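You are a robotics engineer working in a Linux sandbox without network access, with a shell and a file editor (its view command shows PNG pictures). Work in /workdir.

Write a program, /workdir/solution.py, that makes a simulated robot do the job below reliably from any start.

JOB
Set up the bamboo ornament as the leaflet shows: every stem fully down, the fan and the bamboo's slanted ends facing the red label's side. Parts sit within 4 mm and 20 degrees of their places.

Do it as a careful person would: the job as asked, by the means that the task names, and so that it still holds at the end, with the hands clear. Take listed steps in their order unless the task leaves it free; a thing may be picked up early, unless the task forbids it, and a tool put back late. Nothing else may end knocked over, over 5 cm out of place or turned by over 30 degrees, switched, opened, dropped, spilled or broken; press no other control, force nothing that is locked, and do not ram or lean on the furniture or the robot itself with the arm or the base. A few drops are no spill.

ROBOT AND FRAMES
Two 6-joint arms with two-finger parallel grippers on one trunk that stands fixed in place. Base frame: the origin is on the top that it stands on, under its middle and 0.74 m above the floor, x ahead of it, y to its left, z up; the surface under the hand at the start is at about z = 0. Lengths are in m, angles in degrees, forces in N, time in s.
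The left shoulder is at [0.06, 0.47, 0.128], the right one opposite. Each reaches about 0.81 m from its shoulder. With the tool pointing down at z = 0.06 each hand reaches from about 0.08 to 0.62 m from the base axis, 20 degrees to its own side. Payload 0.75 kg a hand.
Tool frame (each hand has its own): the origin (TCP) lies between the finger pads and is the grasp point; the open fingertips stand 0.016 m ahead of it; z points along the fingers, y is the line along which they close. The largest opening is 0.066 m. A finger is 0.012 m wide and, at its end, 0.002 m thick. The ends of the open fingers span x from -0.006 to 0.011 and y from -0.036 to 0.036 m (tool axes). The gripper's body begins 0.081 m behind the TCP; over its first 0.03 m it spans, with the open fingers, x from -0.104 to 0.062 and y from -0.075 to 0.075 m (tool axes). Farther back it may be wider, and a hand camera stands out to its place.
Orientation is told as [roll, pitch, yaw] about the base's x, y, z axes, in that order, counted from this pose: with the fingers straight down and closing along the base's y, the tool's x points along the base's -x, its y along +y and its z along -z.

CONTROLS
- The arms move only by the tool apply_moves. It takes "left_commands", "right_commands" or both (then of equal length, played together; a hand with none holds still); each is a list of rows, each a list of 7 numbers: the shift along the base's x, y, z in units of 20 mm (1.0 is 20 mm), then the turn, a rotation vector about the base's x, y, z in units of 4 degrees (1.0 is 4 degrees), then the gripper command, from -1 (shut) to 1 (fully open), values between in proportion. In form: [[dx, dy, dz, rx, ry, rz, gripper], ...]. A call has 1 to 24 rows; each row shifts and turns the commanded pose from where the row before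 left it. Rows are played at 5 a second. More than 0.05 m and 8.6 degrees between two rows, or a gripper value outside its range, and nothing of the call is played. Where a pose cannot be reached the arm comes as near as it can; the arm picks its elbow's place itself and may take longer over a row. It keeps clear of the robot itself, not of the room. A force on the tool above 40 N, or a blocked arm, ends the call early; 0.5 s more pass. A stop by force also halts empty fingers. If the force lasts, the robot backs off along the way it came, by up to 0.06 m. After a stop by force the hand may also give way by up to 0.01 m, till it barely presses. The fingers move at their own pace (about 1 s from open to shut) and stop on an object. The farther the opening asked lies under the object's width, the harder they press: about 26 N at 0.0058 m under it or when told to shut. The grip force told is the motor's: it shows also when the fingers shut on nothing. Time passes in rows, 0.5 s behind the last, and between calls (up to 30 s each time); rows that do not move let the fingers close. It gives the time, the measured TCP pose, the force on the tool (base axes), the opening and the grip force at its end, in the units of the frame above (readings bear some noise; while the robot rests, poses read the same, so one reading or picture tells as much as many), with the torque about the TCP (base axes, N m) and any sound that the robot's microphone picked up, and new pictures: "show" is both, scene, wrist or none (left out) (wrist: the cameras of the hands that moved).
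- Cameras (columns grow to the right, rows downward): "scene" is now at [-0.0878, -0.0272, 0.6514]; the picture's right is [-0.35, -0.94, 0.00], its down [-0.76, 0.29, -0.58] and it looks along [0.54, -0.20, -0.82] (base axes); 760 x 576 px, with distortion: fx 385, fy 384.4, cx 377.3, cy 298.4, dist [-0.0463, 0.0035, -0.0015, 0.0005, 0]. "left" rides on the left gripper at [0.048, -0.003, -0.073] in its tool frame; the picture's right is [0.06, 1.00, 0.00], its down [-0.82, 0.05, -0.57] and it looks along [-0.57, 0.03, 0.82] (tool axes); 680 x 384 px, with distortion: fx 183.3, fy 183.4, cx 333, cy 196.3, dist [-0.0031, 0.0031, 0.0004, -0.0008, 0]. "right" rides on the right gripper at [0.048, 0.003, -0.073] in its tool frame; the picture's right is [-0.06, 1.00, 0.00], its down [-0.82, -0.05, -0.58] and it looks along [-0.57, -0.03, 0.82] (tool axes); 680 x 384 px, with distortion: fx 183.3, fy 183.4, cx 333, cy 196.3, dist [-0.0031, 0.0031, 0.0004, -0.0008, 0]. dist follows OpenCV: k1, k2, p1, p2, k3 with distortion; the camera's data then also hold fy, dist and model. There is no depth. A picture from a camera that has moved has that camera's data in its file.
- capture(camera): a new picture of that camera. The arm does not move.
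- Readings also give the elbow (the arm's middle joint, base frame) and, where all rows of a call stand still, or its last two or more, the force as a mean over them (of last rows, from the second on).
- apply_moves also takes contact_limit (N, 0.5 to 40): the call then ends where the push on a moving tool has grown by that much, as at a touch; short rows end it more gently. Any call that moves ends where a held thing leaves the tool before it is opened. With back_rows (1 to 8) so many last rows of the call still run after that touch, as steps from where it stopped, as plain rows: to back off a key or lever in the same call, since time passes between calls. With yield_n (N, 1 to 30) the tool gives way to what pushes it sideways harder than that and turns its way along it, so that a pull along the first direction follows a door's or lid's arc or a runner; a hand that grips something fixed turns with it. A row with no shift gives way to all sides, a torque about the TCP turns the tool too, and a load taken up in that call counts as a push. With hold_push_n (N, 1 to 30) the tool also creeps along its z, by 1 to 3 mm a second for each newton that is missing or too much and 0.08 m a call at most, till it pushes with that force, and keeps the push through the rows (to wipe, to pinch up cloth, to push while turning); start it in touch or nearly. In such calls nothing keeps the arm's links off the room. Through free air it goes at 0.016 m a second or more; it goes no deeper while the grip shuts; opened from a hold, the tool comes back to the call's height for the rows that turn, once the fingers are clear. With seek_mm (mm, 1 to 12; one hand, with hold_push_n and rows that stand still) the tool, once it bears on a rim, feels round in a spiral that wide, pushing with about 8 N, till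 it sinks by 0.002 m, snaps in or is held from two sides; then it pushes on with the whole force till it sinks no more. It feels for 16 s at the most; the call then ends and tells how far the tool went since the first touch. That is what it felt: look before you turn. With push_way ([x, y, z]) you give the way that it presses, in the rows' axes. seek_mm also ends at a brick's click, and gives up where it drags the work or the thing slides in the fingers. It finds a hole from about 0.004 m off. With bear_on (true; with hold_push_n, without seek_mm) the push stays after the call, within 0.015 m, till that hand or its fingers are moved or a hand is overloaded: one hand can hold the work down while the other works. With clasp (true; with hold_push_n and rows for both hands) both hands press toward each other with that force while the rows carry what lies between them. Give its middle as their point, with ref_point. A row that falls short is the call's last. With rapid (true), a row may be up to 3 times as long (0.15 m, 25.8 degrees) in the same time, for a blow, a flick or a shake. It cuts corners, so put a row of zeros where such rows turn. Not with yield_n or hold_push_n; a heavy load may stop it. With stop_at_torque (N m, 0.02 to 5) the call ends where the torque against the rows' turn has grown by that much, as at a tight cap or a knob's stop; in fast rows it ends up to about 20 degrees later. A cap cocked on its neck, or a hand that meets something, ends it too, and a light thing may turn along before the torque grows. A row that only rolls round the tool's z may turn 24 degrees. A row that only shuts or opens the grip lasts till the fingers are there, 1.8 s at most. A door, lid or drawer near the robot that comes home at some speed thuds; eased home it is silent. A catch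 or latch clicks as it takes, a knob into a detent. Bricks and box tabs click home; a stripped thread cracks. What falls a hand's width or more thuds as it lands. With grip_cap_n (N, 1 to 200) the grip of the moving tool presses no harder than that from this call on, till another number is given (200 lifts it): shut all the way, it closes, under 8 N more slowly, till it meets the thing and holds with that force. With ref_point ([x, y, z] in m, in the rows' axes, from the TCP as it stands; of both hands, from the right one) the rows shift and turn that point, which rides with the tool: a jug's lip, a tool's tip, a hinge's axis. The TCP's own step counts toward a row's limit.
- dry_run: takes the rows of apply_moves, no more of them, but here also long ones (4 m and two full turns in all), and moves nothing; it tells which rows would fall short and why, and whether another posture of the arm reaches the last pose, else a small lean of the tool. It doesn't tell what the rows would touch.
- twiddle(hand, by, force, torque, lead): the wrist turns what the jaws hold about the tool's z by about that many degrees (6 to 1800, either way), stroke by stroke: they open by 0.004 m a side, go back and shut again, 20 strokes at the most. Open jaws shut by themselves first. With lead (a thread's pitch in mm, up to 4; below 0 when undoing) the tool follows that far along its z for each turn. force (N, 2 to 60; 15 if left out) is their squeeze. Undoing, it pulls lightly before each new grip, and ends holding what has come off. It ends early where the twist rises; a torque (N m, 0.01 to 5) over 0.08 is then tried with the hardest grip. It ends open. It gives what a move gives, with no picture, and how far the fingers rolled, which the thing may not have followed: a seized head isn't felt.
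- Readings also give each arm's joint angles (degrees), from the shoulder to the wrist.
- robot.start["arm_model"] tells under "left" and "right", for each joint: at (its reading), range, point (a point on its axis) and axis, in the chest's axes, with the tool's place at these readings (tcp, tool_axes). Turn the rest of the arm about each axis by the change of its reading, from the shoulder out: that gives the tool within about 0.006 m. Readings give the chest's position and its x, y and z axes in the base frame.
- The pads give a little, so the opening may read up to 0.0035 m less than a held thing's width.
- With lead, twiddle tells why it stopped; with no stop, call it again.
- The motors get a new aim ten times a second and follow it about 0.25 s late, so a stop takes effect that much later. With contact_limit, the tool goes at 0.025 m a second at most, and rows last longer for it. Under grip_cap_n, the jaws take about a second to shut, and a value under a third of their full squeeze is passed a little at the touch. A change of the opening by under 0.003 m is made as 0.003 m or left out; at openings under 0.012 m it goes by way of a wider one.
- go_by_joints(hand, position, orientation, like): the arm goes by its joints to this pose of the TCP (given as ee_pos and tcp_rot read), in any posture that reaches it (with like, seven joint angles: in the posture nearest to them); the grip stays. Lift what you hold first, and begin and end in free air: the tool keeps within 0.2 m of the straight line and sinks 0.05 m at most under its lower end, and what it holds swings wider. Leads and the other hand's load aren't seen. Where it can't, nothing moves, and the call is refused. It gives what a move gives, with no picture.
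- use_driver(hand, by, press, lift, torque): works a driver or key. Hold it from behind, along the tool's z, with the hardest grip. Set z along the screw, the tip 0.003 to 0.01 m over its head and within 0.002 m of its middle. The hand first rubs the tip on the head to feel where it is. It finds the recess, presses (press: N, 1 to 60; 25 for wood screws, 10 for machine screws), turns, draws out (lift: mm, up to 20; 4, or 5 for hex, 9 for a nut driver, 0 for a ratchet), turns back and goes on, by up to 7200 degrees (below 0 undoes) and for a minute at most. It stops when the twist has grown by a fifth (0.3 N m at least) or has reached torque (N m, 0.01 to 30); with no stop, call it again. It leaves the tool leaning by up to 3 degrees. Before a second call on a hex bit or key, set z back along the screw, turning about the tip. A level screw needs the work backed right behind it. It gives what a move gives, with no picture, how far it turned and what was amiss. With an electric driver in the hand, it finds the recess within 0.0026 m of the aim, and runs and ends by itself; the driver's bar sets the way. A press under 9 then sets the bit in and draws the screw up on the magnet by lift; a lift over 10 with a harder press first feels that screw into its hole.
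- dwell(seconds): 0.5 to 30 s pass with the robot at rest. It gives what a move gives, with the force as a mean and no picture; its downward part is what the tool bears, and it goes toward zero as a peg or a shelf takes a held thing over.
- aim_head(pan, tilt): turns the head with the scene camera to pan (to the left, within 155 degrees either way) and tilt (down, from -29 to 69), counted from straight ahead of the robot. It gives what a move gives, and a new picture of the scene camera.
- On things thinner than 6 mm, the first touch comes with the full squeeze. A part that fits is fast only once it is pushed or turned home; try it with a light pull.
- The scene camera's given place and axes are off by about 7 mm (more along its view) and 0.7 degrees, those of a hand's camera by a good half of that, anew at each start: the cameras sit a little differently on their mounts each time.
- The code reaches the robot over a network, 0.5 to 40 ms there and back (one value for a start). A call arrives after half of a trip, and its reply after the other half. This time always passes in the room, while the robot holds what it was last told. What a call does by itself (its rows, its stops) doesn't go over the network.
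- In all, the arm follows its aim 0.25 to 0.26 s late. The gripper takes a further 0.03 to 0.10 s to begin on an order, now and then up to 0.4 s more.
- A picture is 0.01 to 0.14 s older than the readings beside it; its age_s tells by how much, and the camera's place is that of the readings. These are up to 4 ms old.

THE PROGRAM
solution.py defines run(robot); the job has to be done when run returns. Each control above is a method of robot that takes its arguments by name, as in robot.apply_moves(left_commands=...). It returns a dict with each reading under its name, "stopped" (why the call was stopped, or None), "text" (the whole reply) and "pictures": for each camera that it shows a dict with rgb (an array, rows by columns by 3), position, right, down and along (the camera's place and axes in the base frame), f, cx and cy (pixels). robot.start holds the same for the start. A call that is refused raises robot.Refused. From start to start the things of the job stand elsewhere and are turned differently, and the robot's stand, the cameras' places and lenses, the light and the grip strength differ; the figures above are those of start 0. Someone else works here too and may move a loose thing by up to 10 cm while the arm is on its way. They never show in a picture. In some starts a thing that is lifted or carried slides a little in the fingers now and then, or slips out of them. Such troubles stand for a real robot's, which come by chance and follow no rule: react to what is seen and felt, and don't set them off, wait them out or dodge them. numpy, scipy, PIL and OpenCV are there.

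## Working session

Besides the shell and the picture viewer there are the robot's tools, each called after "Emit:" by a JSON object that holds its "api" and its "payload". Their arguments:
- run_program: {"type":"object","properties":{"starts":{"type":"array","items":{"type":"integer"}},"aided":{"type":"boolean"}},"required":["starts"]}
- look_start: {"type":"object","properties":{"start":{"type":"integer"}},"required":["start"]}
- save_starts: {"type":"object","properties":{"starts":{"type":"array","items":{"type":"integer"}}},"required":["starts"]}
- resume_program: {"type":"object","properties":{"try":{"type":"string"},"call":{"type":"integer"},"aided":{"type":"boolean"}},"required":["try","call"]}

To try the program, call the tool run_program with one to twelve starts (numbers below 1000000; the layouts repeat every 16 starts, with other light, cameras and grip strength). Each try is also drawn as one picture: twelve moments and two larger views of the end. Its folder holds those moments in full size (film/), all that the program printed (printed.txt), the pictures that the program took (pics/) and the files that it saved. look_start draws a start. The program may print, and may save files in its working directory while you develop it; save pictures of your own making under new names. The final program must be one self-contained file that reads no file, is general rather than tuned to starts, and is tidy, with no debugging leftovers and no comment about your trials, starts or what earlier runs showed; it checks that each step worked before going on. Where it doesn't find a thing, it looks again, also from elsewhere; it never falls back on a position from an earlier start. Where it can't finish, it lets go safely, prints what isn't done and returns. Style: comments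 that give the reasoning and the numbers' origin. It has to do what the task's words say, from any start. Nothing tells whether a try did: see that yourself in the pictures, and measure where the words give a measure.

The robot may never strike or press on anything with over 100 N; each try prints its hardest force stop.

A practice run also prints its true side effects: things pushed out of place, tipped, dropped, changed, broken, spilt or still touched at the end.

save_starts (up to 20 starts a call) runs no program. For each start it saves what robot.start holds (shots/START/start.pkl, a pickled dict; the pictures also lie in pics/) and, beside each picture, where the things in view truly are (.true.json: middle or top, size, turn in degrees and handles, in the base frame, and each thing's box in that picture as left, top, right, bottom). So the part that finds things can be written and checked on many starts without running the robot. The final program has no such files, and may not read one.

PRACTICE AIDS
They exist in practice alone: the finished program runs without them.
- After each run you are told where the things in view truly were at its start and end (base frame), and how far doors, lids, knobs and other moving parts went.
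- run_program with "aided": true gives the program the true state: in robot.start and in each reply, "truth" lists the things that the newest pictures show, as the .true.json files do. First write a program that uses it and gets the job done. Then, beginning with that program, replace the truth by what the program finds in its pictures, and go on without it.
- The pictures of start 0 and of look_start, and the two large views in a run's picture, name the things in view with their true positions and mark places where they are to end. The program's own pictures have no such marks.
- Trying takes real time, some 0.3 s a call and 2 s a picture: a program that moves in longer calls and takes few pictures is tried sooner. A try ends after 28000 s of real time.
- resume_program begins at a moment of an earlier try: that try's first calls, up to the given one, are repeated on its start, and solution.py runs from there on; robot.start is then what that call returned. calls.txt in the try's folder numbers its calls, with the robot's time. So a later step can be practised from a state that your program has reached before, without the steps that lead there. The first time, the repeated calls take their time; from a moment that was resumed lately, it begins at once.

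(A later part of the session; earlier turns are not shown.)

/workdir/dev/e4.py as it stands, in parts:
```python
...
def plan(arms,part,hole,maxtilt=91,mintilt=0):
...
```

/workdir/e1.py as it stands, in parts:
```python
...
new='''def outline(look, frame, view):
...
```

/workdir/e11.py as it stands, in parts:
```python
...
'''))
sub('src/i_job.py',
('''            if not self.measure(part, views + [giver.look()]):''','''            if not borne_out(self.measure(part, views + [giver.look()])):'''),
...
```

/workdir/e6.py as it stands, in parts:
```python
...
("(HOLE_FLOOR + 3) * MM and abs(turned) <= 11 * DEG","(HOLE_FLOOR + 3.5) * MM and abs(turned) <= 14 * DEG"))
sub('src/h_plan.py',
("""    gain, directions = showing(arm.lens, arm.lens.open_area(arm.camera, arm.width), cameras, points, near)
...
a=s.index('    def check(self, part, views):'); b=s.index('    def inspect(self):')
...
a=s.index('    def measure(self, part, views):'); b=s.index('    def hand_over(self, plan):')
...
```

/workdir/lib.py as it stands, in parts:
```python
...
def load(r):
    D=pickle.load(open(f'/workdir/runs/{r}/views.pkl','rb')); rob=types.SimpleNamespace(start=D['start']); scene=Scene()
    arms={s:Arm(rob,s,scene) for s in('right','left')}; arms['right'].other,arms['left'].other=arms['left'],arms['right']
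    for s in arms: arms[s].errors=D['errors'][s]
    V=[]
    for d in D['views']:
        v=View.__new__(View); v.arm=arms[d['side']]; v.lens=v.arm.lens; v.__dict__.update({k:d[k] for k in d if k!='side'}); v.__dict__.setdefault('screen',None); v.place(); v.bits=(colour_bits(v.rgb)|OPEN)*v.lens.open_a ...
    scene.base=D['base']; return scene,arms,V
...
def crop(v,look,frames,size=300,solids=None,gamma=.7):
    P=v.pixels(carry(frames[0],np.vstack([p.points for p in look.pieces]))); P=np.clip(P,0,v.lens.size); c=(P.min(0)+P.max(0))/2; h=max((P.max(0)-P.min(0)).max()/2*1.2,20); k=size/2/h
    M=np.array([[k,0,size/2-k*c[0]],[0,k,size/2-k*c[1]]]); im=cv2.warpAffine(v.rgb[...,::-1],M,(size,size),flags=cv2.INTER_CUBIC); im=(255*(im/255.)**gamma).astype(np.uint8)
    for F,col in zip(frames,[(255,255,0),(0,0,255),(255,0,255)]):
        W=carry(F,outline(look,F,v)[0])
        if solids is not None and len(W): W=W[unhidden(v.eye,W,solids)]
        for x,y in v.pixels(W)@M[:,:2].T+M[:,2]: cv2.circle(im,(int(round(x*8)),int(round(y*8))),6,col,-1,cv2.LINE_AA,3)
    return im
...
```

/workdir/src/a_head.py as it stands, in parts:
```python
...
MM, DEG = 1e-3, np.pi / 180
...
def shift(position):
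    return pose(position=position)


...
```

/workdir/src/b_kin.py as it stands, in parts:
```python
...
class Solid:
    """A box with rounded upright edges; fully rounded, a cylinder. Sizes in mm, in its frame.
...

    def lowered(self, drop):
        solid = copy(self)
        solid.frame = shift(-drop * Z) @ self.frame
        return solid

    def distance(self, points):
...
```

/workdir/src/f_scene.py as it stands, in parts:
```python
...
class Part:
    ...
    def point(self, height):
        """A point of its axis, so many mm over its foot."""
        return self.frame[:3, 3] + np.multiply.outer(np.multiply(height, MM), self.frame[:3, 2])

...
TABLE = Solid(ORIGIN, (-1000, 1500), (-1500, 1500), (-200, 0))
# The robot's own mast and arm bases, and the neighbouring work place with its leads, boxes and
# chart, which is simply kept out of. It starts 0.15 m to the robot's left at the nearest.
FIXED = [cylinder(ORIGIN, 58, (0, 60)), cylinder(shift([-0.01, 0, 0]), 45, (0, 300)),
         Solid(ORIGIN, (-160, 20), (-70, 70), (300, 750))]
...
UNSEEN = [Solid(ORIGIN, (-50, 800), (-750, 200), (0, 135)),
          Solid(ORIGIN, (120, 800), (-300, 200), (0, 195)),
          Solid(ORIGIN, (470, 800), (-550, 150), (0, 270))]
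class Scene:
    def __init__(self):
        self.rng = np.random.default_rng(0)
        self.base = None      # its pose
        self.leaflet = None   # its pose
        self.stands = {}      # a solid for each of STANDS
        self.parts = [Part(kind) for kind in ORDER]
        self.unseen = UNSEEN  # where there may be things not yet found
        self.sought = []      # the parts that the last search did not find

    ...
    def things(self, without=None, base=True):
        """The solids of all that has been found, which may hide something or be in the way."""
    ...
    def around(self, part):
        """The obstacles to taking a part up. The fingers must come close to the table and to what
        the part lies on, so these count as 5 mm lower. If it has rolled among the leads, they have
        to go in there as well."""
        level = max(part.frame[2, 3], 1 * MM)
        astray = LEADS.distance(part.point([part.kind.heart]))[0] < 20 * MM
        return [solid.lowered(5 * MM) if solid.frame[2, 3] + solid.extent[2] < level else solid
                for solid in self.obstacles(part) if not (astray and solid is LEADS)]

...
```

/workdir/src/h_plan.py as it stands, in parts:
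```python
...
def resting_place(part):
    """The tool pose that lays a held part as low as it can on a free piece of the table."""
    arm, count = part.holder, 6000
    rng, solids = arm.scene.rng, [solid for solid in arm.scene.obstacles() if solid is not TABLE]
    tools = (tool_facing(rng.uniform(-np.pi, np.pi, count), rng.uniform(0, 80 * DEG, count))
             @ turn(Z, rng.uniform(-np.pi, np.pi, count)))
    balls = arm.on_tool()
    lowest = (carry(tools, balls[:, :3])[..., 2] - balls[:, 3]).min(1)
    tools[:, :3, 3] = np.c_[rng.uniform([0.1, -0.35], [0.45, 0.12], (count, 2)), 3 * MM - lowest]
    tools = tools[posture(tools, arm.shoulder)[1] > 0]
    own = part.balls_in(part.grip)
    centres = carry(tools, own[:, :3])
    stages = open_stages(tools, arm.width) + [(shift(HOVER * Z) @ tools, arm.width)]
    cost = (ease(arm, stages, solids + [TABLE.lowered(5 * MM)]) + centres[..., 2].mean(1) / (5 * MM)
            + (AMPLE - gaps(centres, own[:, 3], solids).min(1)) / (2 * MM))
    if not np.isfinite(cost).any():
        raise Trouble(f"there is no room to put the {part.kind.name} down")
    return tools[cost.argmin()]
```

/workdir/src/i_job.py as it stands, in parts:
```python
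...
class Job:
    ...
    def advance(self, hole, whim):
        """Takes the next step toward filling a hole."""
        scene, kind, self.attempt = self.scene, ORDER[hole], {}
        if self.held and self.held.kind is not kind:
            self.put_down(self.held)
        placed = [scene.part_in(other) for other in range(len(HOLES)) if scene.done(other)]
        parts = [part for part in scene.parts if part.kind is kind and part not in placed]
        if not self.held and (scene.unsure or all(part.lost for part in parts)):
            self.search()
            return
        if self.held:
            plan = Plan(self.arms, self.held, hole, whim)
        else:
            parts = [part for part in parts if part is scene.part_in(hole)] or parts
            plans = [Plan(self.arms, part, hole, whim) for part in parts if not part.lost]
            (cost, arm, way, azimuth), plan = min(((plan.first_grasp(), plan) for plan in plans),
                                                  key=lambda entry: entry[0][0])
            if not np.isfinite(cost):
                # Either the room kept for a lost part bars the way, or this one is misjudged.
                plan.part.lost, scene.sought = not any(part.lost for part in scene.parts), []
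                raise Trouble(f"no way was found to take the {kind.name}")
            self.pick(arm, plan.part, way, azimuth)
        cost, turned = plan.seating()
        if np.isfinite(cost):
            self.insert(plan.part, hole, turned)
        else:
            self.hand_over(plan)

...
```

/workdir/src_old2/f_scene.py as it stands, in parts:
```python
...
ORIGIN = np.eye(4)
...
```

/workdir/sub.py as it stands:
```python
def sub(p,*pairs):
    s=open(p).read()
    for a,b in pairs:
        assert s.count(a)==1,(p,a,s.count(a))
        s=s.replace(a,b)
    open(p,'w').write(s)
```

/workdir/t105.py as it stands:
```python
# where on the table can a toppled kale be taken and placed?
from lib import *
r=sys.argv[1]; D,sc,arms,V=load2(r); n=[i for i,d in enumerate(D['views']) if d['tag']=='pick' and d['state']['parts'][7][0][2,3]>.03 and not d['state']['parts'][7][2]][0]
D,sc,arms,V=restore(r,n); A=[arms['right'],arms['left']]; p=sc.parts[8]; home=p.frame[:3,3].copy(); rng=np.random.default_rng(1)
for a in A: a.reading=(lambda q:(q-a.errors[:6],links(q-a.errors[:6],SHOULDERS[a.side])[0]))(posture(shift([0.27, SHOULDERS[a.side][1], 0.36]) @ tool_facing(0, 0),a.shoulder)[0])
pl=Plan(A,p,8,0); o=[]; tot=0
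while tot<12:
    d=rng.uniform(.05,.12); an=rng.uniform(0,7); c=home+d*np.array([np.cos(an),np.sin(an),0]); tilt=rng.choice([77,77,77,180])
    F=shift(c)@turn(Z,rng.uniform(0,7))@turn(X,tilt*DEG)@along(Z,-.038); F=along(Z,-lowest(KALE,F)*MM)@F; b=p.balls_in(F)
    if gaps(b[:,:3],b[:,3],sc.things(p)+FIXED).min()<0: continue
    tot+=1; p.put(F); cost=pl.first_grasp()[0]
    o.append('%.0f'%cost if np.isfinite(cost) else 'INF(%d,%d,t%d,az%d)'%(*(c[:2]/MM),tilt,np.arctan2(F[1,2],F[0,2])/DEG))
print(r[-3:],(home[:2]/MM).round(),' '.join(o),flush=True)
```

View /workdir/shots/6/pics/000_left.png

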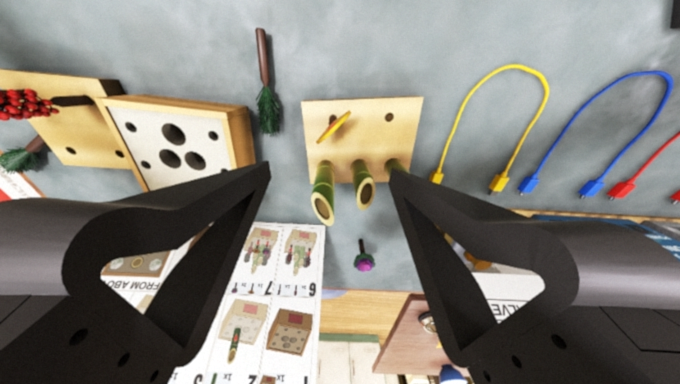

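View /workdir/shots/6/pics/000_scene.png

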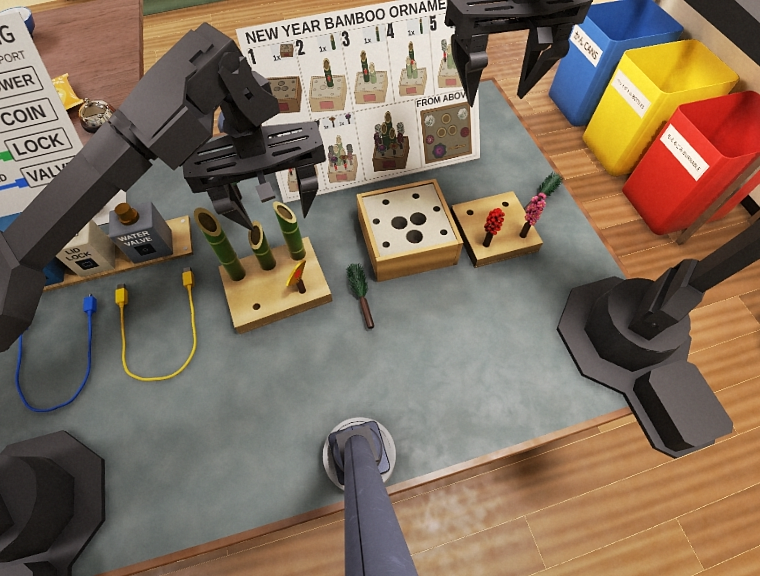

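```bash
cd /workdir && grep -n "NEIGHBOUR\|LEADS" src/*.py; sed -n 250,516p src/g_find.py
```

```text
src/f_scene.py:51:LEADS = Solid(ORIGIN, (150, 410), (185, 900), (0, 16))
src/f_scene.py:52:NEIGHBOUR = [LEADS, Solid(ORIGIN, (390, 800), (150, 900), (0, 105)),
src/f_scene.py:106:        return self.things(without) + FIXED + NEIGHBOUR + self.unseen + [TABLE]
src/f_scene.py:113:        astray = LEADS.distance(part.point([part.kind.heart]))[0] < 20 * MM
src/f_scene.py:115:                for solid in self.obstacles(part) if not (astray and solid is LEADS)]
    def edges(self, steps):
        """A row for each outline point that shows at a pose. Its slopes tell how far it moves
        outward, in pixels, with each of the steps and with each view's wobble."""
        frames = self.guess.frames(steps + np.vstack([np.zeros(6), 0.01 * np.eye(6)]))
        blocks = []
        for n, view in enumerate(self.views):
            traits = outline(self.look, frames[0], view)
            free = view.sees(carry(frames[0], traits[0]), self.solids) if len(traits[0]) else []
            if not np.any(free):
                continue
            points, outward, rough, colours, tint = (trait[free] for trait in traits)
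            places = carry(frames, points)
            pixels = view.pixels(places)
            magnify = norm(view.pixels(places[0] + MM * unit(np.cross(
                places[0] - view.eye, outward[:, ::-1] * [1, -1] @ view.camera[:3, :2].T))) - pixels[0]) / MM
            slopes = np.zeros((len(points), 6 + 2 * len(self.views)))
            slopes[:, :6] = ((pixels[1:] - pixels[0]) * outward).sum(2).T / 0.01
            slopes[:, 6 + 2 * n:8 + 2 * n] = outward * self.wobble * magnify[:, None]
            line = (pixels[0][:, None] + outward[:, None] * ACROSS[:, None]).astype(np.float32)
            change, likeness = edge_profiles(view, line, outward, colours, tint)
            # Neighbouring points err alike, the more so on a ragged head: each counts for a share only.
            worth = np.where(rough < MM, 1 / 3, 1 / 12)
            blocks.append((slopes, magnify, np.hypot(0.35, rough * magnify), worth, change,
                           likeness * (1 - 0.85 * lookup(self.explained[n], line))))
        return self.Edges(*map(np.concatenate, zip(*blocks))) if blocks else None

    @staticmethod
    def rewards(edges, width):
        """What each point gains by lying at each place on its line, if it may be off by `width`."""
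        near = np.zeros(edges.likeness.shape)
        for n in range(-9, 10):
            near = np.maximum(near, np.roll(edges.likeness, n, 1) * np.exp(-0.5 * (n / 2 / width[:, None]) ** 2))
        return np.log1p(near / 0.25)

    def leap(self, steps, rng):
        """The best pose within the lines' reach, as far as the outline moves in proportion."""
        edges = self.edges(steps)
        if edges is None:
            return steps
        table = self.rewards(edges, np.hypot(edges.noise + 0.4, self.wobble * edges.magnify))
        slopes, starts = edges.slopes[:, :6], np.arange(len(table)) * len(ACROSS)

        def score(crowd):
            at = np.clip(2 * ((crowd - steps) @ slopes.T - ACROSS[0]) + 0.5, 0, len(ACROSS) - 1).astype(np.intp)
            return table.ravel()[starts + at] @ edges.worth - 0.5 * (crowd ** 2).sum(1)

        def vary(crowd, scale):
            # By about as many pixels in every direction, unless the guess is narrower than that.
            spread = np.linalg.inv(np.eye(6) + slopes.T @ slopes / len(slopes) / (2.5 * scale) ** 2)
            return crowd + rng.normal(0, 1, crowd.shape) * rng.random((len(crowd), 1)) @ np.linalg.cholesky(spread).T

        return evolve(score, vary(np.tile(steps, (1500, 1)), 3), vary, size=300)

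    def refine(self, steps=np.zeros(6), slack=1.2 * MM):
        """The fit nearest to a pose, which may be off by `slack`."""
        state = np.r_[steps, np.zeros(2 * len(self.views))]
        for reach in np.geomspace(slack, 0.3 * MM, 3):
            edges = self.edges(state[:6])
            if edges is None:
                return Fit(self.guess.frames(state[:6]), state[:6], 0, 0)
            rows, expected = np.arange(len(edges.noise)), edges.slopes[:, 6:] @ state[6:]
            width = np.hypot(edges.noise + 0.4, reach * edges.magnify)
            peak = (edges.likeness * np.exp(-0.5 * ((ACROSS - expected[:, None]) / width[:, None]) ** 2)).argmax(1)
            before, top, after = (edges.change[rows, np.clip(peak + n, 0, len(ACROSS) - 1)] for n in (-1, 0, 1))
            found = ACROSS[peak] + 0.25 * np.clip((after - before) / (2 * top - before - after + 1e-6), -1, 1)
            slopes, offsets = edges.slopes / edges.noise[:, None], (found - expected) / edges.noise
            move, likeness = np.zeros(len(state)), edges.likeness[rows, peak]
            for tolerance in (width / edges.noise, (width / edges.noise + 1.5) / 2, 1.5):
                left = offsets - slopes @ move
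                weight = edges.worth * np.minimum(1, 2 * likeness) / (1 + (left / tolerance) ** 2) ** 1.5
                normal = slopes.T * weight @ slopes + np.eye(len(state))
                move = np.linalg.solve(normal, slopes.T @ (weight * offsets) - state)
            state = state + move
        reward = np.log1p(likeness * np.exp(-0.5 * (left / 1.5) ** 2) / 0.25).mean()
        return Fit(self.guess.frames(state[:6]), state[:6], len(rows), reward - 0.006 * state @ state)

    def locate(self, rng, by_colour=False):
        """The best fit anywhere near the guess. A loose guess is first narrowed down by colour."""
        starts = [np.zeros(6)]
        if by_colour:
            starts.append(search_near(self.look, self.guess, self.views, rng, self.solids))
        best = max((self.refine(self.leap(steps, rng)) for steps in starts), key=lambda fit: fit.merit)
        for _ in range(2):
            best = max(best, self.refine(self.leap(best.steps, rng)), key=lambda fit: fit.merit)
        return best


def part_guess(kind, frame, millimetres, degrees, turning):
    return Guess(frame, frame @ along(Z, kind.heart * MM), millimetres,
                 (degrees, degrees, turning if kind.faces else 0))


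def best_views(views, points, count):
    """Those that have most of the points in the picture, and are nearest."""
    worth = np.array([view.covers(points).mean() / norm(view.eye - points.mean(0)) for view in views])
    return [views[n] for n in np.argsort(-worth)[:count] if worth[n] > 0]


def axis_points(kind, frame):
    return carry(frame, along(Z, np.linspace(25, kind.length, 5) * MM)[:, :3, 3])


def rest_guess(kind, frame):
    """The pose at rest that a fit may have missed, or None. Few views leave a part's lean unsure,
    and a stem that is gripped askew jams in its hole; so a standing part is tried plumb. A lying
    stem that seems to reach into the table has been taken for its shadow, and is tried level."""
    axis, heart = frame[:3, 2], carry(frame, kind.heart * MM * Z[None])[0]
    if axis[2] > 0.9:
        floor = min((0, STAND_FLOOR, HOLE_FLOOR), key=lambda z: abs(z - frame[2, 3] / MM))
        plumb = level_pose(*heart[:2], heading(frame)) @ along(Z, floor * MM)
        return part_guess(kind, plumb, (3, 3, 2), 1, 15)
    if abs(axis[2]) < 0.2 and lowest(kind, frame) < -2:
        level = shift(heart) @ turn(unit(np.cross(Z, axis)), np.arcsin(axis[2])) @ shift(-heart) @ frame
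        level = along(Z, -lowest(kind, level) * MM) @ level
        return Guess(level, shift((heart + level[:3, 3]) / 2), (6, 6, 1), (1, 1, 4))
    return None


def fit_standing(kind, frame, views, scene, others):
    """Fits a part near a frame. A pose at rest is taken unless it fits clearly worse, and a fit
    that reaches into the table or into other things loses merit."""
    views = best_views(views, axis_points(kind, frame), 5)
    fit = Fitter(kind.look, part_guess(kind, frame, 5, 7, 30), views, others).locate(scene.rng, by_colour=True)
    guess = rest_guess(kind, fit.frame)
    if guess:
        rest = Fitter(kind.look, guess, views, others).locate(scene.rng, by_colour=fit.frame[2, 2] < 0.5)
        fit = rest if rest.merit > fit.merit - 0.17 else fit
    intrusion = max(-3 - lowest(kind, fit.frame), 0) + 3 * max(-leeway(kind, fit.frame, others), 0)
    return fit._replace(merit=fit.merit - 0.04 * intrusion)


def look_alikes(kind, frame):
    """The poses easily taken for this one: turned about its axis or, lying, end for end."""
    heart = along(Z, kind.heart * MM)
    rolls = np.arange(0, 360 / kind.faces, 90) if kind.faces else [0]
    return [frame @ heart @ turn(X, flip * DEG) @ turn(Z, roll * DEG) @ inverse(heart)
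            for flip in ((0, 180) if frame[2, 2] < 0.5 else (0,)) for roll in rolls if flip or roll]


def find_part(kind, hint, views, scene):
    """Looks for a part at a hinted frame, if any, then anywhere among the things found so far. A
    candidate found by colour has to be borne out by its outline. Gives the best Fit, or None."""
    others = scene.things()
    fits = [] if hint is None else [fit_standing(kind, hint, views, scene, others)]
    rest = [view.without(scene.standing()) for view in views]
    colours = (PURPLE, NEEDLES) if kind is KALE else (kind.colour,)  # on its head it is all green
    places = np.vstack([likely_places(colour, rest, others + FIXED) for colour in colours])
    for _ in range(4):
        if not len(places) or any(fit.merit > 0.8 * kind.plain and fit.count > 40 for fit in fits):
            break
        near = norm(places - places[0]) < 0.13
        frames, scores = search_part(kind, rest, places[near][:30], others + FIXED, scene.base, scene.rng)
        for frame, score in zip(frames, scores):
            if score > max(0, scores.max() - 0.15):
                fits.append(fit_standing(kind, frame, views, scene, others))
        places = places[~near]

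    def best():
        return max((fit for fit in fits if fit.count > 40), key=lambda fit: fit.merit, default=None)

    if best() and (best().merit < kind.plain or best().frame[2, 2] < 0.5):
        fits += [fit_standing(kind, frame, views, scene, others) for frame in look_alikes(kind, best().frame)]
    return best()


def find_block(look, views, middle, reach, scene, solids):
    """Looks for the base or a stand within reach of a point. Gives a Fit."""
    rng = scene.rng
    frame, _ = search_level(look, views, middle[:2] + rng.uniform(-reach, reach, (2500, 2)),
                            rng.uniform(-np.pi, np.pi, 2500), rng)
    views = best_views(views, carry(frame, look.points[::5]), 5)
    return Fitter(look, level_guess(frame, 5, 5), views, solids).locate(rng)


def find_stands(views, scene):
    """Looks for each stand that is not known yet, under the parts that come in it. As these cannot
    stand by themselves, a faint outline will do."""
    for half, kinds in zip(STANDS, ((SHORT, MIDDLE, TALL), (BERRY, PLUM))):
        for part in scene.standing():
            foot = part.point([0]) * [1, 1, 0]
            if (half not in scene.stands and part.kind in kinds and part.upright
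                    and gaps(foot, 0.0, scene.things(part))[0] > 0):
                fit = find_block(STANDS[half], views, foot[0], 60 * MM, scene, scene.things())
                stand = block(fit.frame, *half, STAND_TOP)
                if fit.merit > FAINT and stand.distance(foot + 10 * MM * Z)[0] < -5 * MM:
                    scene.stands[half] = stand


def stand_stays(half, views, scene, millimetres):
    """Whether the views leave it open that a stand is still within about so many mm of its place."""
    stand = scene.stands[half]
    guess = level_guess(stand.frame @ along(Z, -STAND_TOP / 2 * MM), millimetres, 0.8 * millimetres)
    hiding = [solid for solid in scene.things() if solid is not stand] + scene.loads()
    return not belied(Fitter(STANDS[half], guess, views, hiding).locate(scene.rng))


def track_stands(views, scene):
    """Follows a stand that has been moved. One that is seen nowhere still counts as in its place."""
    for half, stand in scene.stands.items():
        if not stand_stays(half, views, scene, 2):
            hiding = [solid for solid in scene.things() if solid is not stand]
            fit = find_block(STANDS[half], views, stand.frame[:3, 3], 0.13, scene, hiding)
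            if borne_out(fit):
                scene.stands[half] = block(fit.frame, *half, STAND_TOP)


def find_leaflet(views, scene):
    """It leans at the table's far side and faces the robot."""
    rng = scene.rng
    frame, score = search_level(LEAFLET_LOOK, views, rng.uniform([0.3, -0.5], [0.65, 0.2], (3000, 2)),
                                rng.uniform(-130, -50, 3000) * DEG, rng)
    return frame if score > 0.3 else None


def borne_out(fit):
    return fit.merit > FOUND and fit.count > 30


def belied(fit):
    return fit.merit < 0.42 and fit.count > 40


def absent(part, fit, views, scene):
    """Whether both a fit near its place and the colours there speak against a part."""
    look, solids = part.kind.look, scene.things(part)
    shown = [view.sees(carry(part.frame, look.points), solids) for view in views]
    return belied(fit) and agreement(look, part.frame[None], views, shown)[0] < 0.1


def track_base(views, scene):
    """Follows the base if it has been nudged or moved, and then corrects each view's camera by
    it, so that what is measured in them is true to the base's holes."""
    hiding = scene.things(base=False) + scene.loads()
    fit = Fitter(BASE_LOOK, level_guess(scene.base, 2, 1), views, hiding).refine(slack=4 * MM)
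    if fit.count > 60 and fit.merit < 0.75:  # the base's outline is plainer than any part's
        other = find_block(BASE_LOOK, views, scene.base[:3, 3], 0.13, scene, hiding)
        if borne_out(other) and other.merit > fit.merit + 0.15:
            fit = other
    if borne_out(fit):
        scene.move_base(fit.frame)
    for view in views:
        seen = Fitter(BASE_LOOK, Guess(scene.base, view.camera, 0.8, 0.25), [view], hiding, wobble=0).refine()
        if borne_out(seen):
            view.camera = scene.base @ inverse(seen.frame) @ view.camera
    return borne_out(fit)


def swing_way(part):
    """The direction in which a held part's foot moves if it swings about the line between the pads."""
    return unit(np.cross(part.holder.tool[:3, 1], part.frame[:3, 2]))


def swing_shows(part, view, solids):
    """Whether a view has a held part's lower stem in sight, and from across the way it can swing."""
    stem = part.point([4, 17, 30])
    return (view.covers(stem) & view.sees(stem, solids) & (np.abs(unit(stem - view.eye) @ swing_way(part)) < 0.8)).any()


def grip_guess(part, scale, swing, slide):
    """A held part may have swung by so many degrees, and slid along its axis by so many mm."""
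    axis, across = part.frame[:3, 2], swing_way(part)
    pivot = pose(np.c_[across, np.cross(axis, across), axis],
                 part.point((part.holder.tool[:3, 3] - part.point(0)) @ axis / MM))
    return Guess(part.frame, pivot, (min(0.7 * swing, 7.5), 1.4 * scale, slide),
                 (1.6 * scale, swing, 6 * scale if part.kind.faces else 0))
```

```bash
cd /workdir && cat > t106.py <<'E'
import json,numpy as np,cv2
from PIL import Image
def bp(s,px,z):
    c=json.load(open(f'shots/{s}/pics/000_scene.json'))
    K=np.array([[c.get('f',c.get('fx')),0,c['cx']],[0,c['fy'],c['cy']],[0,0,1]])
    u=cv2.undistortPoints(np.array([[px]],float),K,np.array(c['dist']))[0,0]
    d=u[0]*np.array(c['right'])+u[1]*np.array(c['down'])+np.array(c['along']);p=np.array(c['position'])
    return ((p+d*(z-p[2])/d[2])*1000).round()
for n,px,z in [('board near',(192,252),0),('board far',(188,218),.012),('box foot near right',(172,256),.012),('box top near right',(163,222),.075),('knob',(124,208),.1)]: print(n,bp(6,px,z))
ims=[Image.open(f'shots/{s}/pics/000_scene.png').crop((0,60,380,400)).resize((570,510)) for s in (6,5,9,2)]
o=Image.new('RGB',(1140,1020))
for i,m in enumerate(ims): o.paste(m,(570*(i%2),510*(i//2)))
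o.save('v/a.png')
E
python t106.py
```

```text
board near [437. 186.   0.]
board far [511. 183.  12.]
box foot near right [429. 218.  12.]
box top near right [454. 206.  75.]
knob [482. 260. 100.]
```

View /workdir/v/a.png

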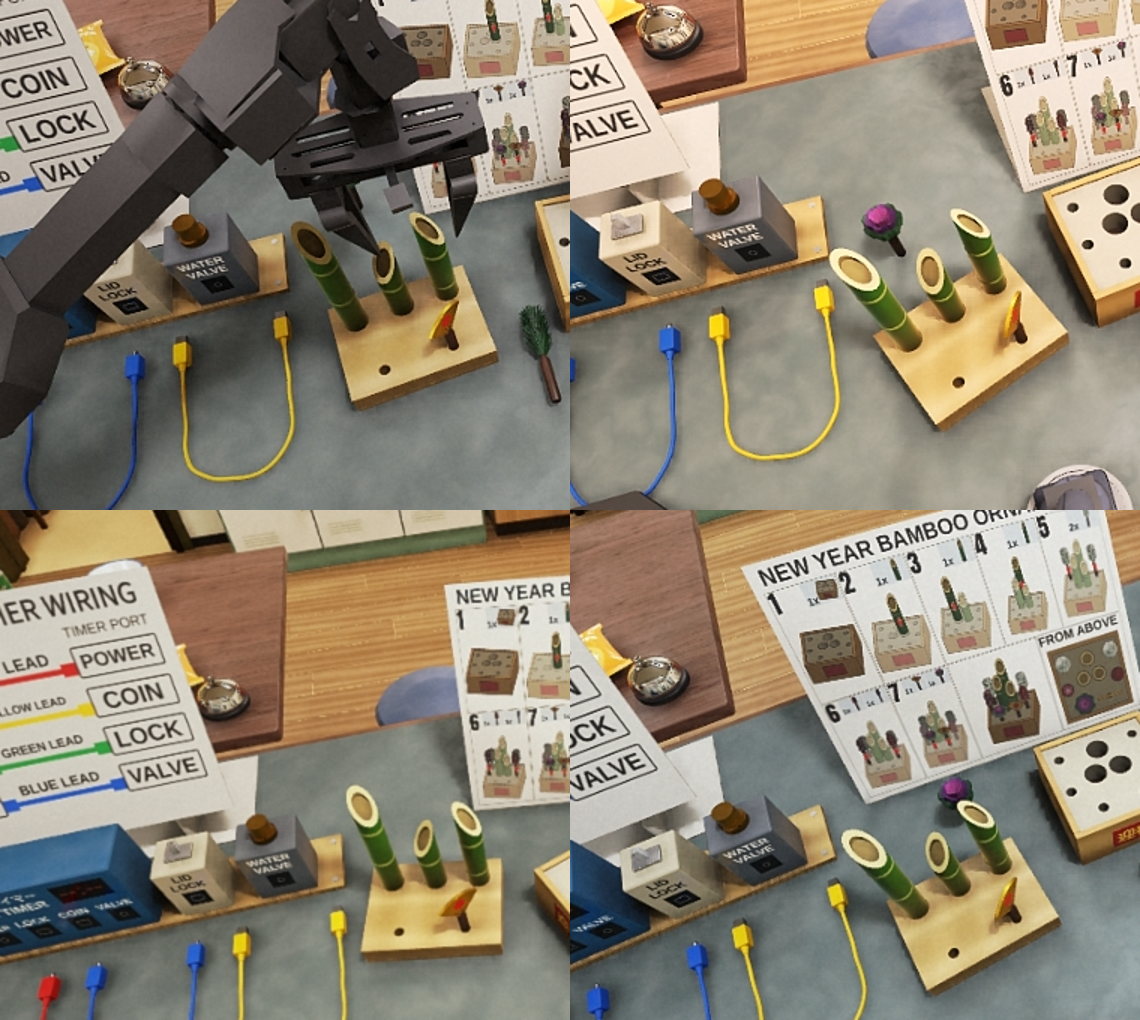

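```bash
cd /workdir && rm -rf src_old10 && cp -r src src_old10 && python - <<'E'
from sub import sub
sub('src/f_scene.py',
("""# The robot's own mast and arm bases, and the neighbouring work place with its leads, boxes and
# chart, which is simply kept out of. It starts 0.15 m to the robot's left at the nearest.
FIXED""","""# The robot's own mast and arm bases.
FIXED"""),
("""LEADS = Solid(ORIGIN, (150, 410), (185, 900), (0, 16))
NEIGHBOUR = [LEADS, Solid(ORIGIN, (390, 800), (150, 900), (0, 105)),
             Solid(ORIGIN, (500, 800), (270, 900), (0, 330))]
""","""# The work place to the robot's left is simply kept out of. These are its things at their nearest;
# they may stand up to 50 mm farther off.
LEADS = Solid(ORIGIN, (150, 410), (185, 900), (0, 16))
BOXES = Solid(ORIGIN, (390, 525), (150, 900), (0, 105))
CHART = Solid(ORIGIN, (500, 800), (270, 900), (0, 330))
"""),
("""        self.unseen = UNSEEN  # where there may be things not yet found
""","""        self.boxes = BOXES    # the room kept for the neighbour's boxes
        self.unseen = UNSEEN  # where there may be things not yet found
"""),
("""        return self.things(without) + FIXED + NEIGHBOUR + self.unseen + [TABLE]
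""","""        return self.things(without) + FIXED + [LEADS, self.boxes, CHART] + self.unseen + [TABLE]

    def open_up(self, part):
        \"\"\"Where a part has rolled into the room kept for the boxes, they must stand farther off.\"\"\"
        if self.boxes is BOXES and BOXES.distance(part.point([part.kind.heart]))[0] < 15 * MM:
            self.boxes = BOXES.moved(50 * MM * Y)
"""),
("solid.lowered(5 * MM)","solid.moved(-5 * MM * Z)"))
sub('src/h_plan.py',("TABLE.lowered(5 * MM)","TABLE.moved(-5 * MM * Z)"))
sub('src/b_kin.py',("""    def lowered(self, drop):
        solid = copy(self)
        solid.frame = shift(-drop * Z) @ self.frame""","""    def moved(self, offset):
        solid = copy(self)
        solid.frame = shift(offset) @ self.frame"""))
sub('src/i_job.py',("""                plan.part.lost, scene.sought = not any(part.lost for part in scene.parts), []
""","""                plan.part.lost, scene.sought = not any(part.lost for part in scene.parts), []
                scene.open_up(plan.part)
"""))
E
grep -n "lowered" src/*.py; sed -i 's/tot+=1; p.put(F); cost=pl.first_grasp()\[0\]/tot+=1; p.put(F); sc.boxes=BOXES; cost=pl.first_grasp()[0]\n    if not np.isfinite(cost): sc.open_up(p); cost=pl.first_grasp()[0]/; s/while tot<12/while tot<24/' t105.py; ./build.sh; python undefined.py | head; ls runs | grep "^02[01]" | tr '\n' ' '; head -30 lib.py
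```

```text
unused local ticks travel
unused local points balance
unused local level around
unused local astray around
unused local heart look_alikes
unused local rolls look_alikes
unused local solids absent
unused local costs __init__
unused local lever first_grasp
unused local limit survey
020_start112 020_start113 020_start114 020_start115 020_start116 020_start117 020_start118 020_start119 020_start120 020_start121 020_start122 020_start123 021_start124 021_start125 021_start126 021_start127 021_start129 021_start130 021_start131 021_start133 021_start134 021_start135 021_start136 021_start139 import pickle,sys,time,types,glob
exec(''.join(open(f).read() for f in sorted(glob.glob('/workdir/src/*.py'))+['/workdir/dev/util.py']))
from mont import mont
def load(r):
    D=pickle.load(open(f'/workdir/runs/{r}/views.pkl','rb')); rob=types.SimpleNamespace(start=D['start']); scene=Scene()
    arms={s:Arm(rob,s,scene) for s in('right','left')}; arms['right'].other,arms['left'].other=arms['left'],arms['right']
    for s in arms: arms[s].errors=D['errors'][s]
    V=[]
    for d in D['views']:
        v=View.__new__(View); v.arm=arms[d['side']]; v.lens=v.arm.lens; v.__dict__.update({k:d[k] for k in d if k!='side'}); v.__dict__.setdefault('screen',None); v.place(); v.bits=(colour_bits(v.rgb)|OPEN)*v.lens.open_area(v.arm.camera,v.opening); V.append(v)
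    scene.base=D['base']; return scene,arms,V
def rect(v,frame,x,y,res=.25):
    xs=np.arange(x[0],x[1],res); ys=np.arange(y[1],y[0],-res); P=np.stack([*np.meshgrid(xs,ys),np.zeros((len(ys),len(xs)))],-1)*MM
    uv=v.pixels(carry(frame,P.reshape(-1,3))).reshape(len(ys),len(xs),2).astype(np.float32)
    return cv2.remap(v.rgb[...,::-1].copy(),uv[...,0],uv[...,1],cv2.INTER_CUBIC)
def ticks(im,x,y,res=.25,step=10):
    im=im.copy()
    for t in range(int(np.ceil(x[0]/step))*step,int(x[1]),step):
        c=int((t-x[0])/res); cv2.line(im,(c,im.shape[0]-8),(c,im.shape[0]),(255,255,0),1); cv2.putText(im,str(t),(c-8,im.shape[0]-10),0,.3,(255,255,0),1)
    for t in range(int(np.ceil(y[0]/step))*step,int(y[1]),step):
        r=int((y[1]-t)/res); cv2.line(im,(0,r),(8,r),(255,255,0),1); cv2.putText(im,str(t),(10,r+3),0,.3,(255,255,0),1)
    return im

def recal(sc,arms,V):
    S=[(v,*h) for v in V if v.tag=='survey' for h in [find_holes(v)] if h]; sc.base,m=calibrate([arms['right'],arms['left']],S)
    for v in V: v.place()
    b=[t for v in V for t in v.truth or [] if t['name']=='ornament base']
    if b: sc.off=sc.base[:3,3]-np.array(b[0]['centre'])*[1,1,0]

RUNS=sorted(r[5:] for r in glob.glob('/workdir/runs/00[89]_*'.replace('/workdir/','')))
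```

```bash
cd /workdir && (OMP_NUM_THREADS=1 timeout 560 python t105.py 021_start133 & OMP_NUM_THREADS=1 timeout 560 python t105.py 020_start118; wait) 2>&1 | tail
```

```text
118 [555. 105.] 22 39 6 39 15 40 19 15 23 INF(664,136,t77,az94) 21 18 INF(661,77,t180,az99) 19 INF(646,62,t180,az-3) 19 17 INF(655,50,t77,az174) 18 20 15 23 INF(613,158,t77,az163) 15
133 [365. 122.] INF(445,153,t77,az-69) 6 15 6 19 INF(418,151,t77,az-43) 7 19 19 5 15 15 INF(389,225,t180,az-57) 15 17 15 19 6 22 7 15 16 15 18
```

```bash
cd /workdir && cat src/bb_looks.py src/c_parts.py
```

```text
# ---------------------------------------------------------------- how things look
# Each pixel gets a bit for every colour that it could be. The ranges of hue (degrees), saturation
# and brightness hold about nine in ten pixels of that surface, in light and in shade.
COLOUR_RANGES = [
    ((46, 102), (0.56, 1), (14, 170)),    # bamboo
    ((68, 132), (0.2, 0.64), (8, 160)),   # pine needles, the kale's outer leaves
    ((25, 48), (0.85, 1), (60, 255)),     # the fan
    ((-2, 12), (0.55, 1), (30, 255)),     # berries, the fan's sun, the label
    ((-23, -1), (0.3, 0.95), (40, 255)),  # plum blossom
    ((-80, -22), (0.3, 1), (25, 255)),    # kale
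    ((10, 29), (0.33, 0.85), (18, 175)),  # stems
    ((27, 62), (0.22, 0.84), (100, 255)),  # light wood, the bamboos' cut
    ((-120, 240), (0, 0.25), (125, 255)),  # paper, the base's top
    ((5, 45), (0.3, 0.8), (30, 215)),     # the leaflet's brown pictures
    ((-120, 240), (0, 1), (0, 75))]       # holes, deep shade, the robot
LIT_GREEN = ((68, 105), (0.33, 1), (150, 255))  # a bamboo that lies has the lamps full on it
GREEN, NEEDLES, GOLD, RED, PINK, PURPLE, BROWN, WOOD, PALE, PRINT, DARK, OPEN = (
    1 << bit for bit in range(len(COLOUR_RANGES) + 1))  # OPEN: not covered by the own fingers
DARKER, YELLOWER = unit(np.array([(-1, -1, -1), (1.5, 0.7, -1.5)]))  # tints, as directions in RGB
TABLE_TINT = np.array([1.04, 1, 0.91])  # in the light that these ranges are for
PART_COLOURS = GREEN | NEEDLES | GOLD | RED | PINK | PURPLE


def colour_bits(rgb):
    hsv = cv2.cvtColor(cv2.GaussianBlur(rgb.astype(np.float32), (3, 3), 0.6), cv2.COLOR_RGB2HSV)
    hsv[..., 0] = (hsv[..., 0] + 120) % 360 - 120
    bits = np.zeros(rgb.shape[:2], np.uint16)
    for bit, ranges in [*enumerate(COLOUR_RANGES), (0, LIT_GREEN)]:
        bits |= (cv2.inRange(hsv, *zip(*ranges)) > 0).astype(np.uint16) << bit
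    return bits


def ring(radius, z, count=24, slope=0.0, start=0.0):
    angle = (np.arange(count) + start) * 2 * np.pi / count
    x, y = radius * np.cos(angle), radius * np.sin(angle)
    return np.c_[x, y, z + slope * y]


class Look:
    """A thing's appearance, given in mm in its own frame.
    Patches are bits of its surface, for finding it: each has a place, an area (as a vector along
    its normal), the colours that speak for it and those that say nothing. They come in numbered
    sections, which all count alike.
    Points around it are such that its main colour has to end before them.
    Pieces give the outlines that serve to measure it: convex hulls of points or, if they have
    `normals`, closed lines on its surface, with their inside to the left. That inside is known
    by its colours or by a tint against the outside. The real line strays from theirs by `rough`."""

    Piece = namedtuple("Piece", "points rough colours tint normals")

    def __init__(self, colour=0):
        self.colour = colour
        self.points, self.areas, self.around = np.zeros((3, 0, 3), np.float32)
        self.good, self.idle, self.sections = np.zeros((3, 0), np.uint16)
        self.pieces = []

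    def add_patches(self, section, points, areas, good, idle=0):
        self.sections = np.append(self.sections, np.full(len(points), section))
        self.points = np.vstack([self.points, MM * points], dtype=np.float32)
        self.areas = np.vstack([self.areas, np.broadcast_to(areas, points.shape)], dtype=np.float32)
        self.good = np.append(self.good, np.full(len(points), good, np.uint16))
        self.idle = np.append(self.idle, np.full(len(points), idle, np.uint16))

    def add_around(self, *points):
        self.around = np.vstack([self.around, *(MM * np.array(p) for p in points)], dtype=np.float32)

    def add_piece(self, points, rough, colours=0, tint=(0, 0, 0), normals=None):
        colours = np.broadcast_to(colours, len(points)).astype(np.uint16)
        self.pieces.append(self.Piece(MM * points, rough * MM, colours, tint, normals))

    def add_round_patches(self, section, profile, count, good, idle=0, keep=None):
        """Of the surface turned from a profile [(z, radius)], a ring of them every 7 mm or so."""
        for (z0, r0), (z1, r1) in zip(profile, profile[1:]):
            rings = max(1, round(np.hypot(z1 - z0, r1 - r0) / 7))
            for n in range(rings):
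                z, r = z0 + (z1 - z0) * (n + 0.5) / rings, r0 + (r1 - r0) * (n + 0.5) / rings
                start = 0.382 * len(self.points) / count  # staggered by the golden angle
                points = ring(max(r - 1, 0), z, count, start=start)
                areas = ring(z1 - z0, r0 - r1, count, start=start)
                kept = keep(points) if keep else slice(None)
                self.add_patches(section, points[kept], areas[kept] * 2 * np.pi * r / count / rings,
                                 good, idle)

    def add_flat_patches(self, section, frame, x, y, step, good, idle=0):
        """Of a rectangle in the x-y plane of a frame (whose position is in mm as well)."""
        counts = [max(1, round((high - low) / step)) for low, high in (x, y)]
        points = grid(*(np.linspace(low, high, 2 * count + 1)[1::2]
                        for (low, high), count in zip((x, y), counts)), [0])
        area = (x[1] - x[0]) * (y[1] - y[0]) / len(points)
        self.add_patches(section, carry(frame, points), area * frame[:3, 2], good, idle)


# ---------------------------------------------------------------- the ornament
# Sizes in mm, measured on the parts. The base's frame lies on the table under its middle with
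# the red label toward -y. A part's frame lies in its foot with z along its stem; the fan and the
# bamboos' slanted ends face its -y, so a part in its place is turned just like the base.
BASE_HALF, BASE_TOP, RIM_TOP, HOLE_FLOOR = 75, 65, 68, 35
HOLE_DEPTH = BASE_TOP - HOLE_FLOOR
STEM, CANE = 5.8, 13.8  # radii of the sprigs' stems and of the bamboos
HOLES = MM * np.array([(17, 5), (-17, 5), (0, 40), (-51, 44), (51, 44),
                       (55, -8), (-55, -8), (28, -46), (-28, -46)])
HOLE_RADII = MM * np.array([14.4] * 3 + [6.4] * 6)
HOLE_MOUTHS = np.c_[HOLES, np.full(len(HOLES), BASE_TOP * MM)]


CUT, BORE = 40, 9.3  # the slanted end's drop from back to front, and the radius of its hollow
STEM_PROFILE = [(0, 4.6), (1.5, STEM), (52, STEM)]


class Kind:
    """A sort of part: a round stem up to the neck, and above it a head of the given radius.
    `faces` is the number of its sides that may face the label; 0 if that does not matter.
    `holds` lists where the fingers may take it: (height, half its thickness there).
    `plain` is the usual merit of its outline's fit where it stands or lies free."""

    faces, depth, plain = 0, None, 0.75

    def __init__(self, name, length, neck, stem, head, colour):
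        self.name, self.length, self.neck, self.stem, self.head = name, length, neck, stem, head
        self.colour, self.look = colour, Look(colour)
        self.heart = (neck + length) / 2  # the middle of what has that colour
        self.holds = [(height, stem) for height in np.r_[neck - 8:14:-13]]

    def add_stem(self, head_colours):
        # Its lowest 30 mm may be in a hole, so wood says nothing there.
        self.look.add_round_patches(0, [(0, STEM), (30, STEM)], 4, BROWN, head_colours | WOOD)
        self.look.add_round_patches(0, [(30, STEM), (52, STEM)], 5, BROWN, head_colours)
        self.look.add_piece(np.vstack([ring(r, z) for z, r in STEM_PROFILE]), 0.15, BROWN | DARK)

    def stem_balls(self):
        return [(0, 0, z, self.stem) for z in np.arange(self.stem, self.neck, self.stem + 3)]


class Bamboo(Kind):
    faces = 1

    def __init__(self, name, length):
        super().__init__(name, length, length - CUT, CANE, CANE, GREEN)
        self.heart = length / 2 - 5
        self.holds = [(height, CANE) for height in np.r_[self.neck + 1:14:-14]]
        slope, middle = 1.48, length - CUT / 2
        normal = unit(np.array([0, -slope, 1]))
        waist = (self.neck + 15) / 2
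        self.look.add_round_patches(0, [(0, CANE), (30, CANE)], 4, GREEN, WOOD | PALE)
        self.look.add_round_patches(0, [(30, CANE), (waist, CANE)], 5, GREEN)
        self.look.add_round_patches(1, [(waist, CANE), (self.neck - 10, CANE)], 5, GREEN)
        self.look.add_round_patches(2, [(self.neck - 10, CANE), (length, CANE)], 10, GREEN,
                                    keep=lambda p: p[:, 2] < middle + slope * p[:, 1] - 2)
        self.look.add_patches(2, ring(11.6, middle, 14, slope), 60 * normal, WOOD | PALE)
        self.look.add_patches(2, ring(5.5, middle, 6, slope), 60 * normal, WOOD | BROWN | PRINT, DARK)
        self.look.add_around(ring(CANE + 8, 45, 5), ring(8, length + 2, 6, slope), ring(8, length + 15, 6))
        rim = ring(CANE, middle, 24, slope)
        # Rings along its length keep its sides in the outline where one end is behind the camera.
        tube = np.vstack([ring(CANE - 1.4, 0)] + [ring(CANE - 0.2, z) for z in np.r_[1.5:self.neck:35]])
        self.look.add_piece(np.vstack([tube, rim]), 0.3,
                            np.repeat([GREEN, GREEN | WOOD | PALE], [len(tube), len(rim)]))
        self.look.add_piece(rim, 0.3, WOOD | PALE, normals=normal)
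        self.look.add_piece(ring(CANE - 1.4, 0)[::-1], 0.3, WOOD | PALE, normals=-Z)  # the foot is closed and pale
        self.look.add_piece(ring(BORE, middle, 24, slope), 0.2, tint=DARKER, normals=normal)
        for node in np.r_[length - 54:HOLE_DEPTH:-55]:  # light bands, 4 mm wide
            for z, sense in (node - 2, 1), (node + 2, -1):
                self.look.add_piece(ring(CANE, z)[::sense], 0.3, tint=YELLOWER, normals=ring(1, 0)[::sense])

    def solids(self, frame):
        return [cylinder(frame, CANE, (0, self.length), slant=CUT)]

    def balls(self):
        """(n, 4) in the part's frame, the foot first."""
        return MM * np.array(self.stem_balls() + [(0, 0, self.neck + 2, CANE),
                                                  (0, 4, self.length - 22, 11), (0, 8, self.length - 8, 7)])


class Sprig(Kind):
    """Its head is given as a profile [(z, radius)]."""

    def __init__(self, name, profile, colour, plain, other_colours=0, rough=1.8):
        super().__init__(name, profile[-1][0], profile[0][0], STEM, max(r for _, r in profile), colour)
        self.plain = plain
        self.add_stem(colour | other_colours)
        low, high = profile[1][0] + 4, profile[-2][0] - 5  # where its sides run about parallel
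        self.holds += [(height, self.head) for height in np.linspace(low, high, 1 + (high - low) // 10)]
        profile = [(self.neck, 0)] + profile + [(self.length, 0)]
        shade = DARK * (colour == NEEDLES)  # dark needles lose their hue
        self.look.add_round_patches(1, profile[:4], 7, colour | other_colours, shade)
        self.look.add_round_patches(2, profile[3:], 7, colour, other_colours | shade)
        self.look.add_around(ring(self.head + 7, self.heart, 8), ring(6, self.length + 8, 3),
                             ring(12, self.neck - 10, 3))
        self.look.add_piece(np.vstack([ring(r, z) for z, r in profile[1:-1]]), rough, colour | other_colours)

    def solids(self, frame):
        return [cylinder(frame, STEM, (0, self.neck + 4)),
                cylinder(frame, self.head, (self.neck, self.length), dome=7)]

    def balls(self):
        end = min(self.head, (self.length - self.neck) / 2)
        return MM * np.array(self.stem_balls() + [
            (0, 0, z, self.head) for z in np.linspace(self.neck + end, self.length - end, 4)])


class Fan(Kind):
    """A plate, `depth` thick either way: a sector of 40 mm radius and 86 degrees from the stem's
    top, with a red sun on both faces."""

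    faces, depth = 2, 2

    def __init__(self, name):
        super().__init__(name, 90, 56, STEM, 27, GOLD)
        self.add_stem(GOLD | RED)
        self.heart = 76
        self.holds += [(72, self.depth), (80, self.depth)]
        radius, angle = grid([15, 22, 29, 36], np.linspace(-36, 36, 6) * DEG).T
        arc = np.linspace(-43, 43, 9) * DEG
        rim = np.c_[39 * np.sin(arc), 0 * arc, 50 + 39 * np.cos(arc)]
        for side in (-1, 1):
            points = np.c_[radius * np.sin(angle), 0 * angle + 2 * side, 50 + radius * np.cos(angle)]
            sun = np.hypot(points[:, 0], points[:, 2] - 76) < 7.3
            areas = np.outer(radius * 1.75, side * Y)
            self.look.add_patches(1, points[~sun], areas[~sun], GOLD, RED)
            self.look.add_patches(2, ring(4, 0, 5)[:, [0, 2, 1]] + [0, 2 * side, 76], 30 * side * Y, RED)
        self.look.add_patches(1, rim, 35 * (rim - 50 * Z) / 40, GOLD, WOOD)
        self.look.add_around(rim * 1.2 - 10 * Z, grid([-12, 12], [-12, 12], [76]), ring(18, 52, 4))
        plate = np.vstack([rim, [(-4, 0, 55.5), (4, 0, 55.5)]])
        self.look.add_piece(np.vstack([plate - 1.7 * Y, plate + 1.7 * Y]), 0.5, GOLD)

    def solids(self, frame):
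        thick = (-self.depth, self.depth)
        return [cylinder(frame, STEM, (0, self.neck)), Solid(frame, (-16, 16), thick, (self.neck, 90)),
                Solid(frame, (-self.head, self.head), thick, (68, 85))]

    def balls(self):
        return MM * np.array(self.stem_balls() + [(0, 0, 68, 9)]
                             + [(x, 0, 85 - x * x / 60, 6) for x in range(-22, 23, 11)])


SHORT, MIDDLE, TALL = Bamboo("short bamboo", 125), Bamboo("middle bamboo", 155), Bamboo("tall bamboo", 185)
PINE = Sprig("pine sprig", [(60, 4), (78, 12.5), (95, 14), (114, 13.5), (126, 6)], NEEDLES, 1.05)
BERRY = Sprig("berry sprig", [(61, 6), (68, 12.8), (90, 13), (103, 12.5), (115, 5)], RED, 1.15)
PLUM = Sprig("plum blossom sprig", [(62, 5), (69, 10.5), (95, 11), (116, 10.5), (124, 5)], PINK, 0.82)
KALE = Sprig("kale rosette", [(50, 14.5), (58, 20.7), (66, 21.5), (73, 15.5), (77, 8)], PURPLE, 1.2, NEEDLES, 1.2)
FAN = Fan("gold fan")
ORDER = [SHORT, MIDDLE, TALL, PINE, PINE, BERRY, PLUM, FAN, KALE]  # the leaflet's, and HOLES'


def block_look(half_x, half_y, height):
    """The outline of a wooden block and of its top."""
    look = Look(WOOD)
    look.add_around(grid([-half_x - 8, half_x + 8], np.linspace(-half_y, half_y, 5), [height]),
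                    grid(np.linspace(-half_x, half_x, 5), [-half_y - 8, half_y + 8], [height]))
    top = grid([-half_x, half_x], [-half_y, half_y], [height])[[0, 2, 3, 1]]
    look.add_piece(np.vstack([top, top * [1, 1, 0]]), 0.5, WOOD | PALE | BROWN | GOLD)
    look.add_piece(top, 0.25, WOOD | PALE, normals=Z)
    return look


def base_look():
    look = block_look(BASE_HALF, BASE_HALF, RIM_TOP)
    for quarter in range(4):
        side = turn(Z, quarter * 90 * DEG)
        wall = side @ shift(-BASE_HALF * Y) @ turn(X, 90 * DEG)
        look.add_flat_patches(0, side @ shift(RIM_TOP * Z), (-75, 68), (-74, -68), 14, WOOD, PART_COLOURS)
        look.add_flat_patches(1, side @ shift(BASE_TOP * Z), (-62, 62), (-66, -56), 20, PALE | WOOD, PART_COLOURS)
        look.add_flat_patches(2, wall, (-75, 75), (2, 14), 20, WOOD | GOLD | BROWN)
        look.add_flat_patches(3, wall, (-24, 24), (24, 44), 12, WOOD | GOLD | BROWN if quarter else RED)
    for mouth, radius in zip(HOLE_MOUTHS / MM, HOLE_RADII / MM):
        look.add_patches(4, mouth + ring(0.5 * radius, 0, 3), 50 * Z, DARK | BROWN | PART_COLOURS)
        look.add_piece(mouth + ring(radius, 0), 0.1, tint=DARKER, normals=Z)
    return look


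STAND_TOP, STAND_FLOOR = 28, 6


def stand_look(half_x, half_y):
    look = block_look(half_x, half_y, STAND_TOP)
    look.add_flat_patches(0, shift(STAND_TOP * Z), (-half_x, half_x), (-half_y, half_y), 11,
                          WOOD, PART_COLOURS | BROWN)
    return look


# The leaflet's frame lies in the middle of its lower edge, its face toward -y.
LEAFLET_HALF, LEAFLET_SLOPE, LEAFLET_LEAN = 210, 300, 28 * DEG


def leaflet_look():
    """Its three brown pictures, and the blank paper around them."""
    look, sheet = Look(), shift([-5, 0, 0]) @ turn(X, 90 * DEG - LEAFLET_LEAN)
    for x, y in ((92, 190), (20, 120)), ((-12, 55), (25, 55)), ((-188, -128), (168, 212)):
        look.add_flat_patches(0, sheet, x, y, 14, PRINT, PART_COLOURS)
    for x, y in (((-205, 205), (3, 14)), ((66, 84), (14, 125)), ((196, 208), (14, 280)),
                 ((-40, -22), (14, 135)), ((-208, -198), (14, 240)), ((-205, -120), (226, 238)),
                 ((-205, 205), (140, 148))):
        look.add_flat_patches(1, sheet, x, y, 16, PALE)
    return look


BASE_LOOK, LEAFLET_LOOK = base_look(), leaflet_look()
STANDS = {half: stand_look(*half) for half in ((83, 64), (64, 64))}  # the bamboos', the sprigs'
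```

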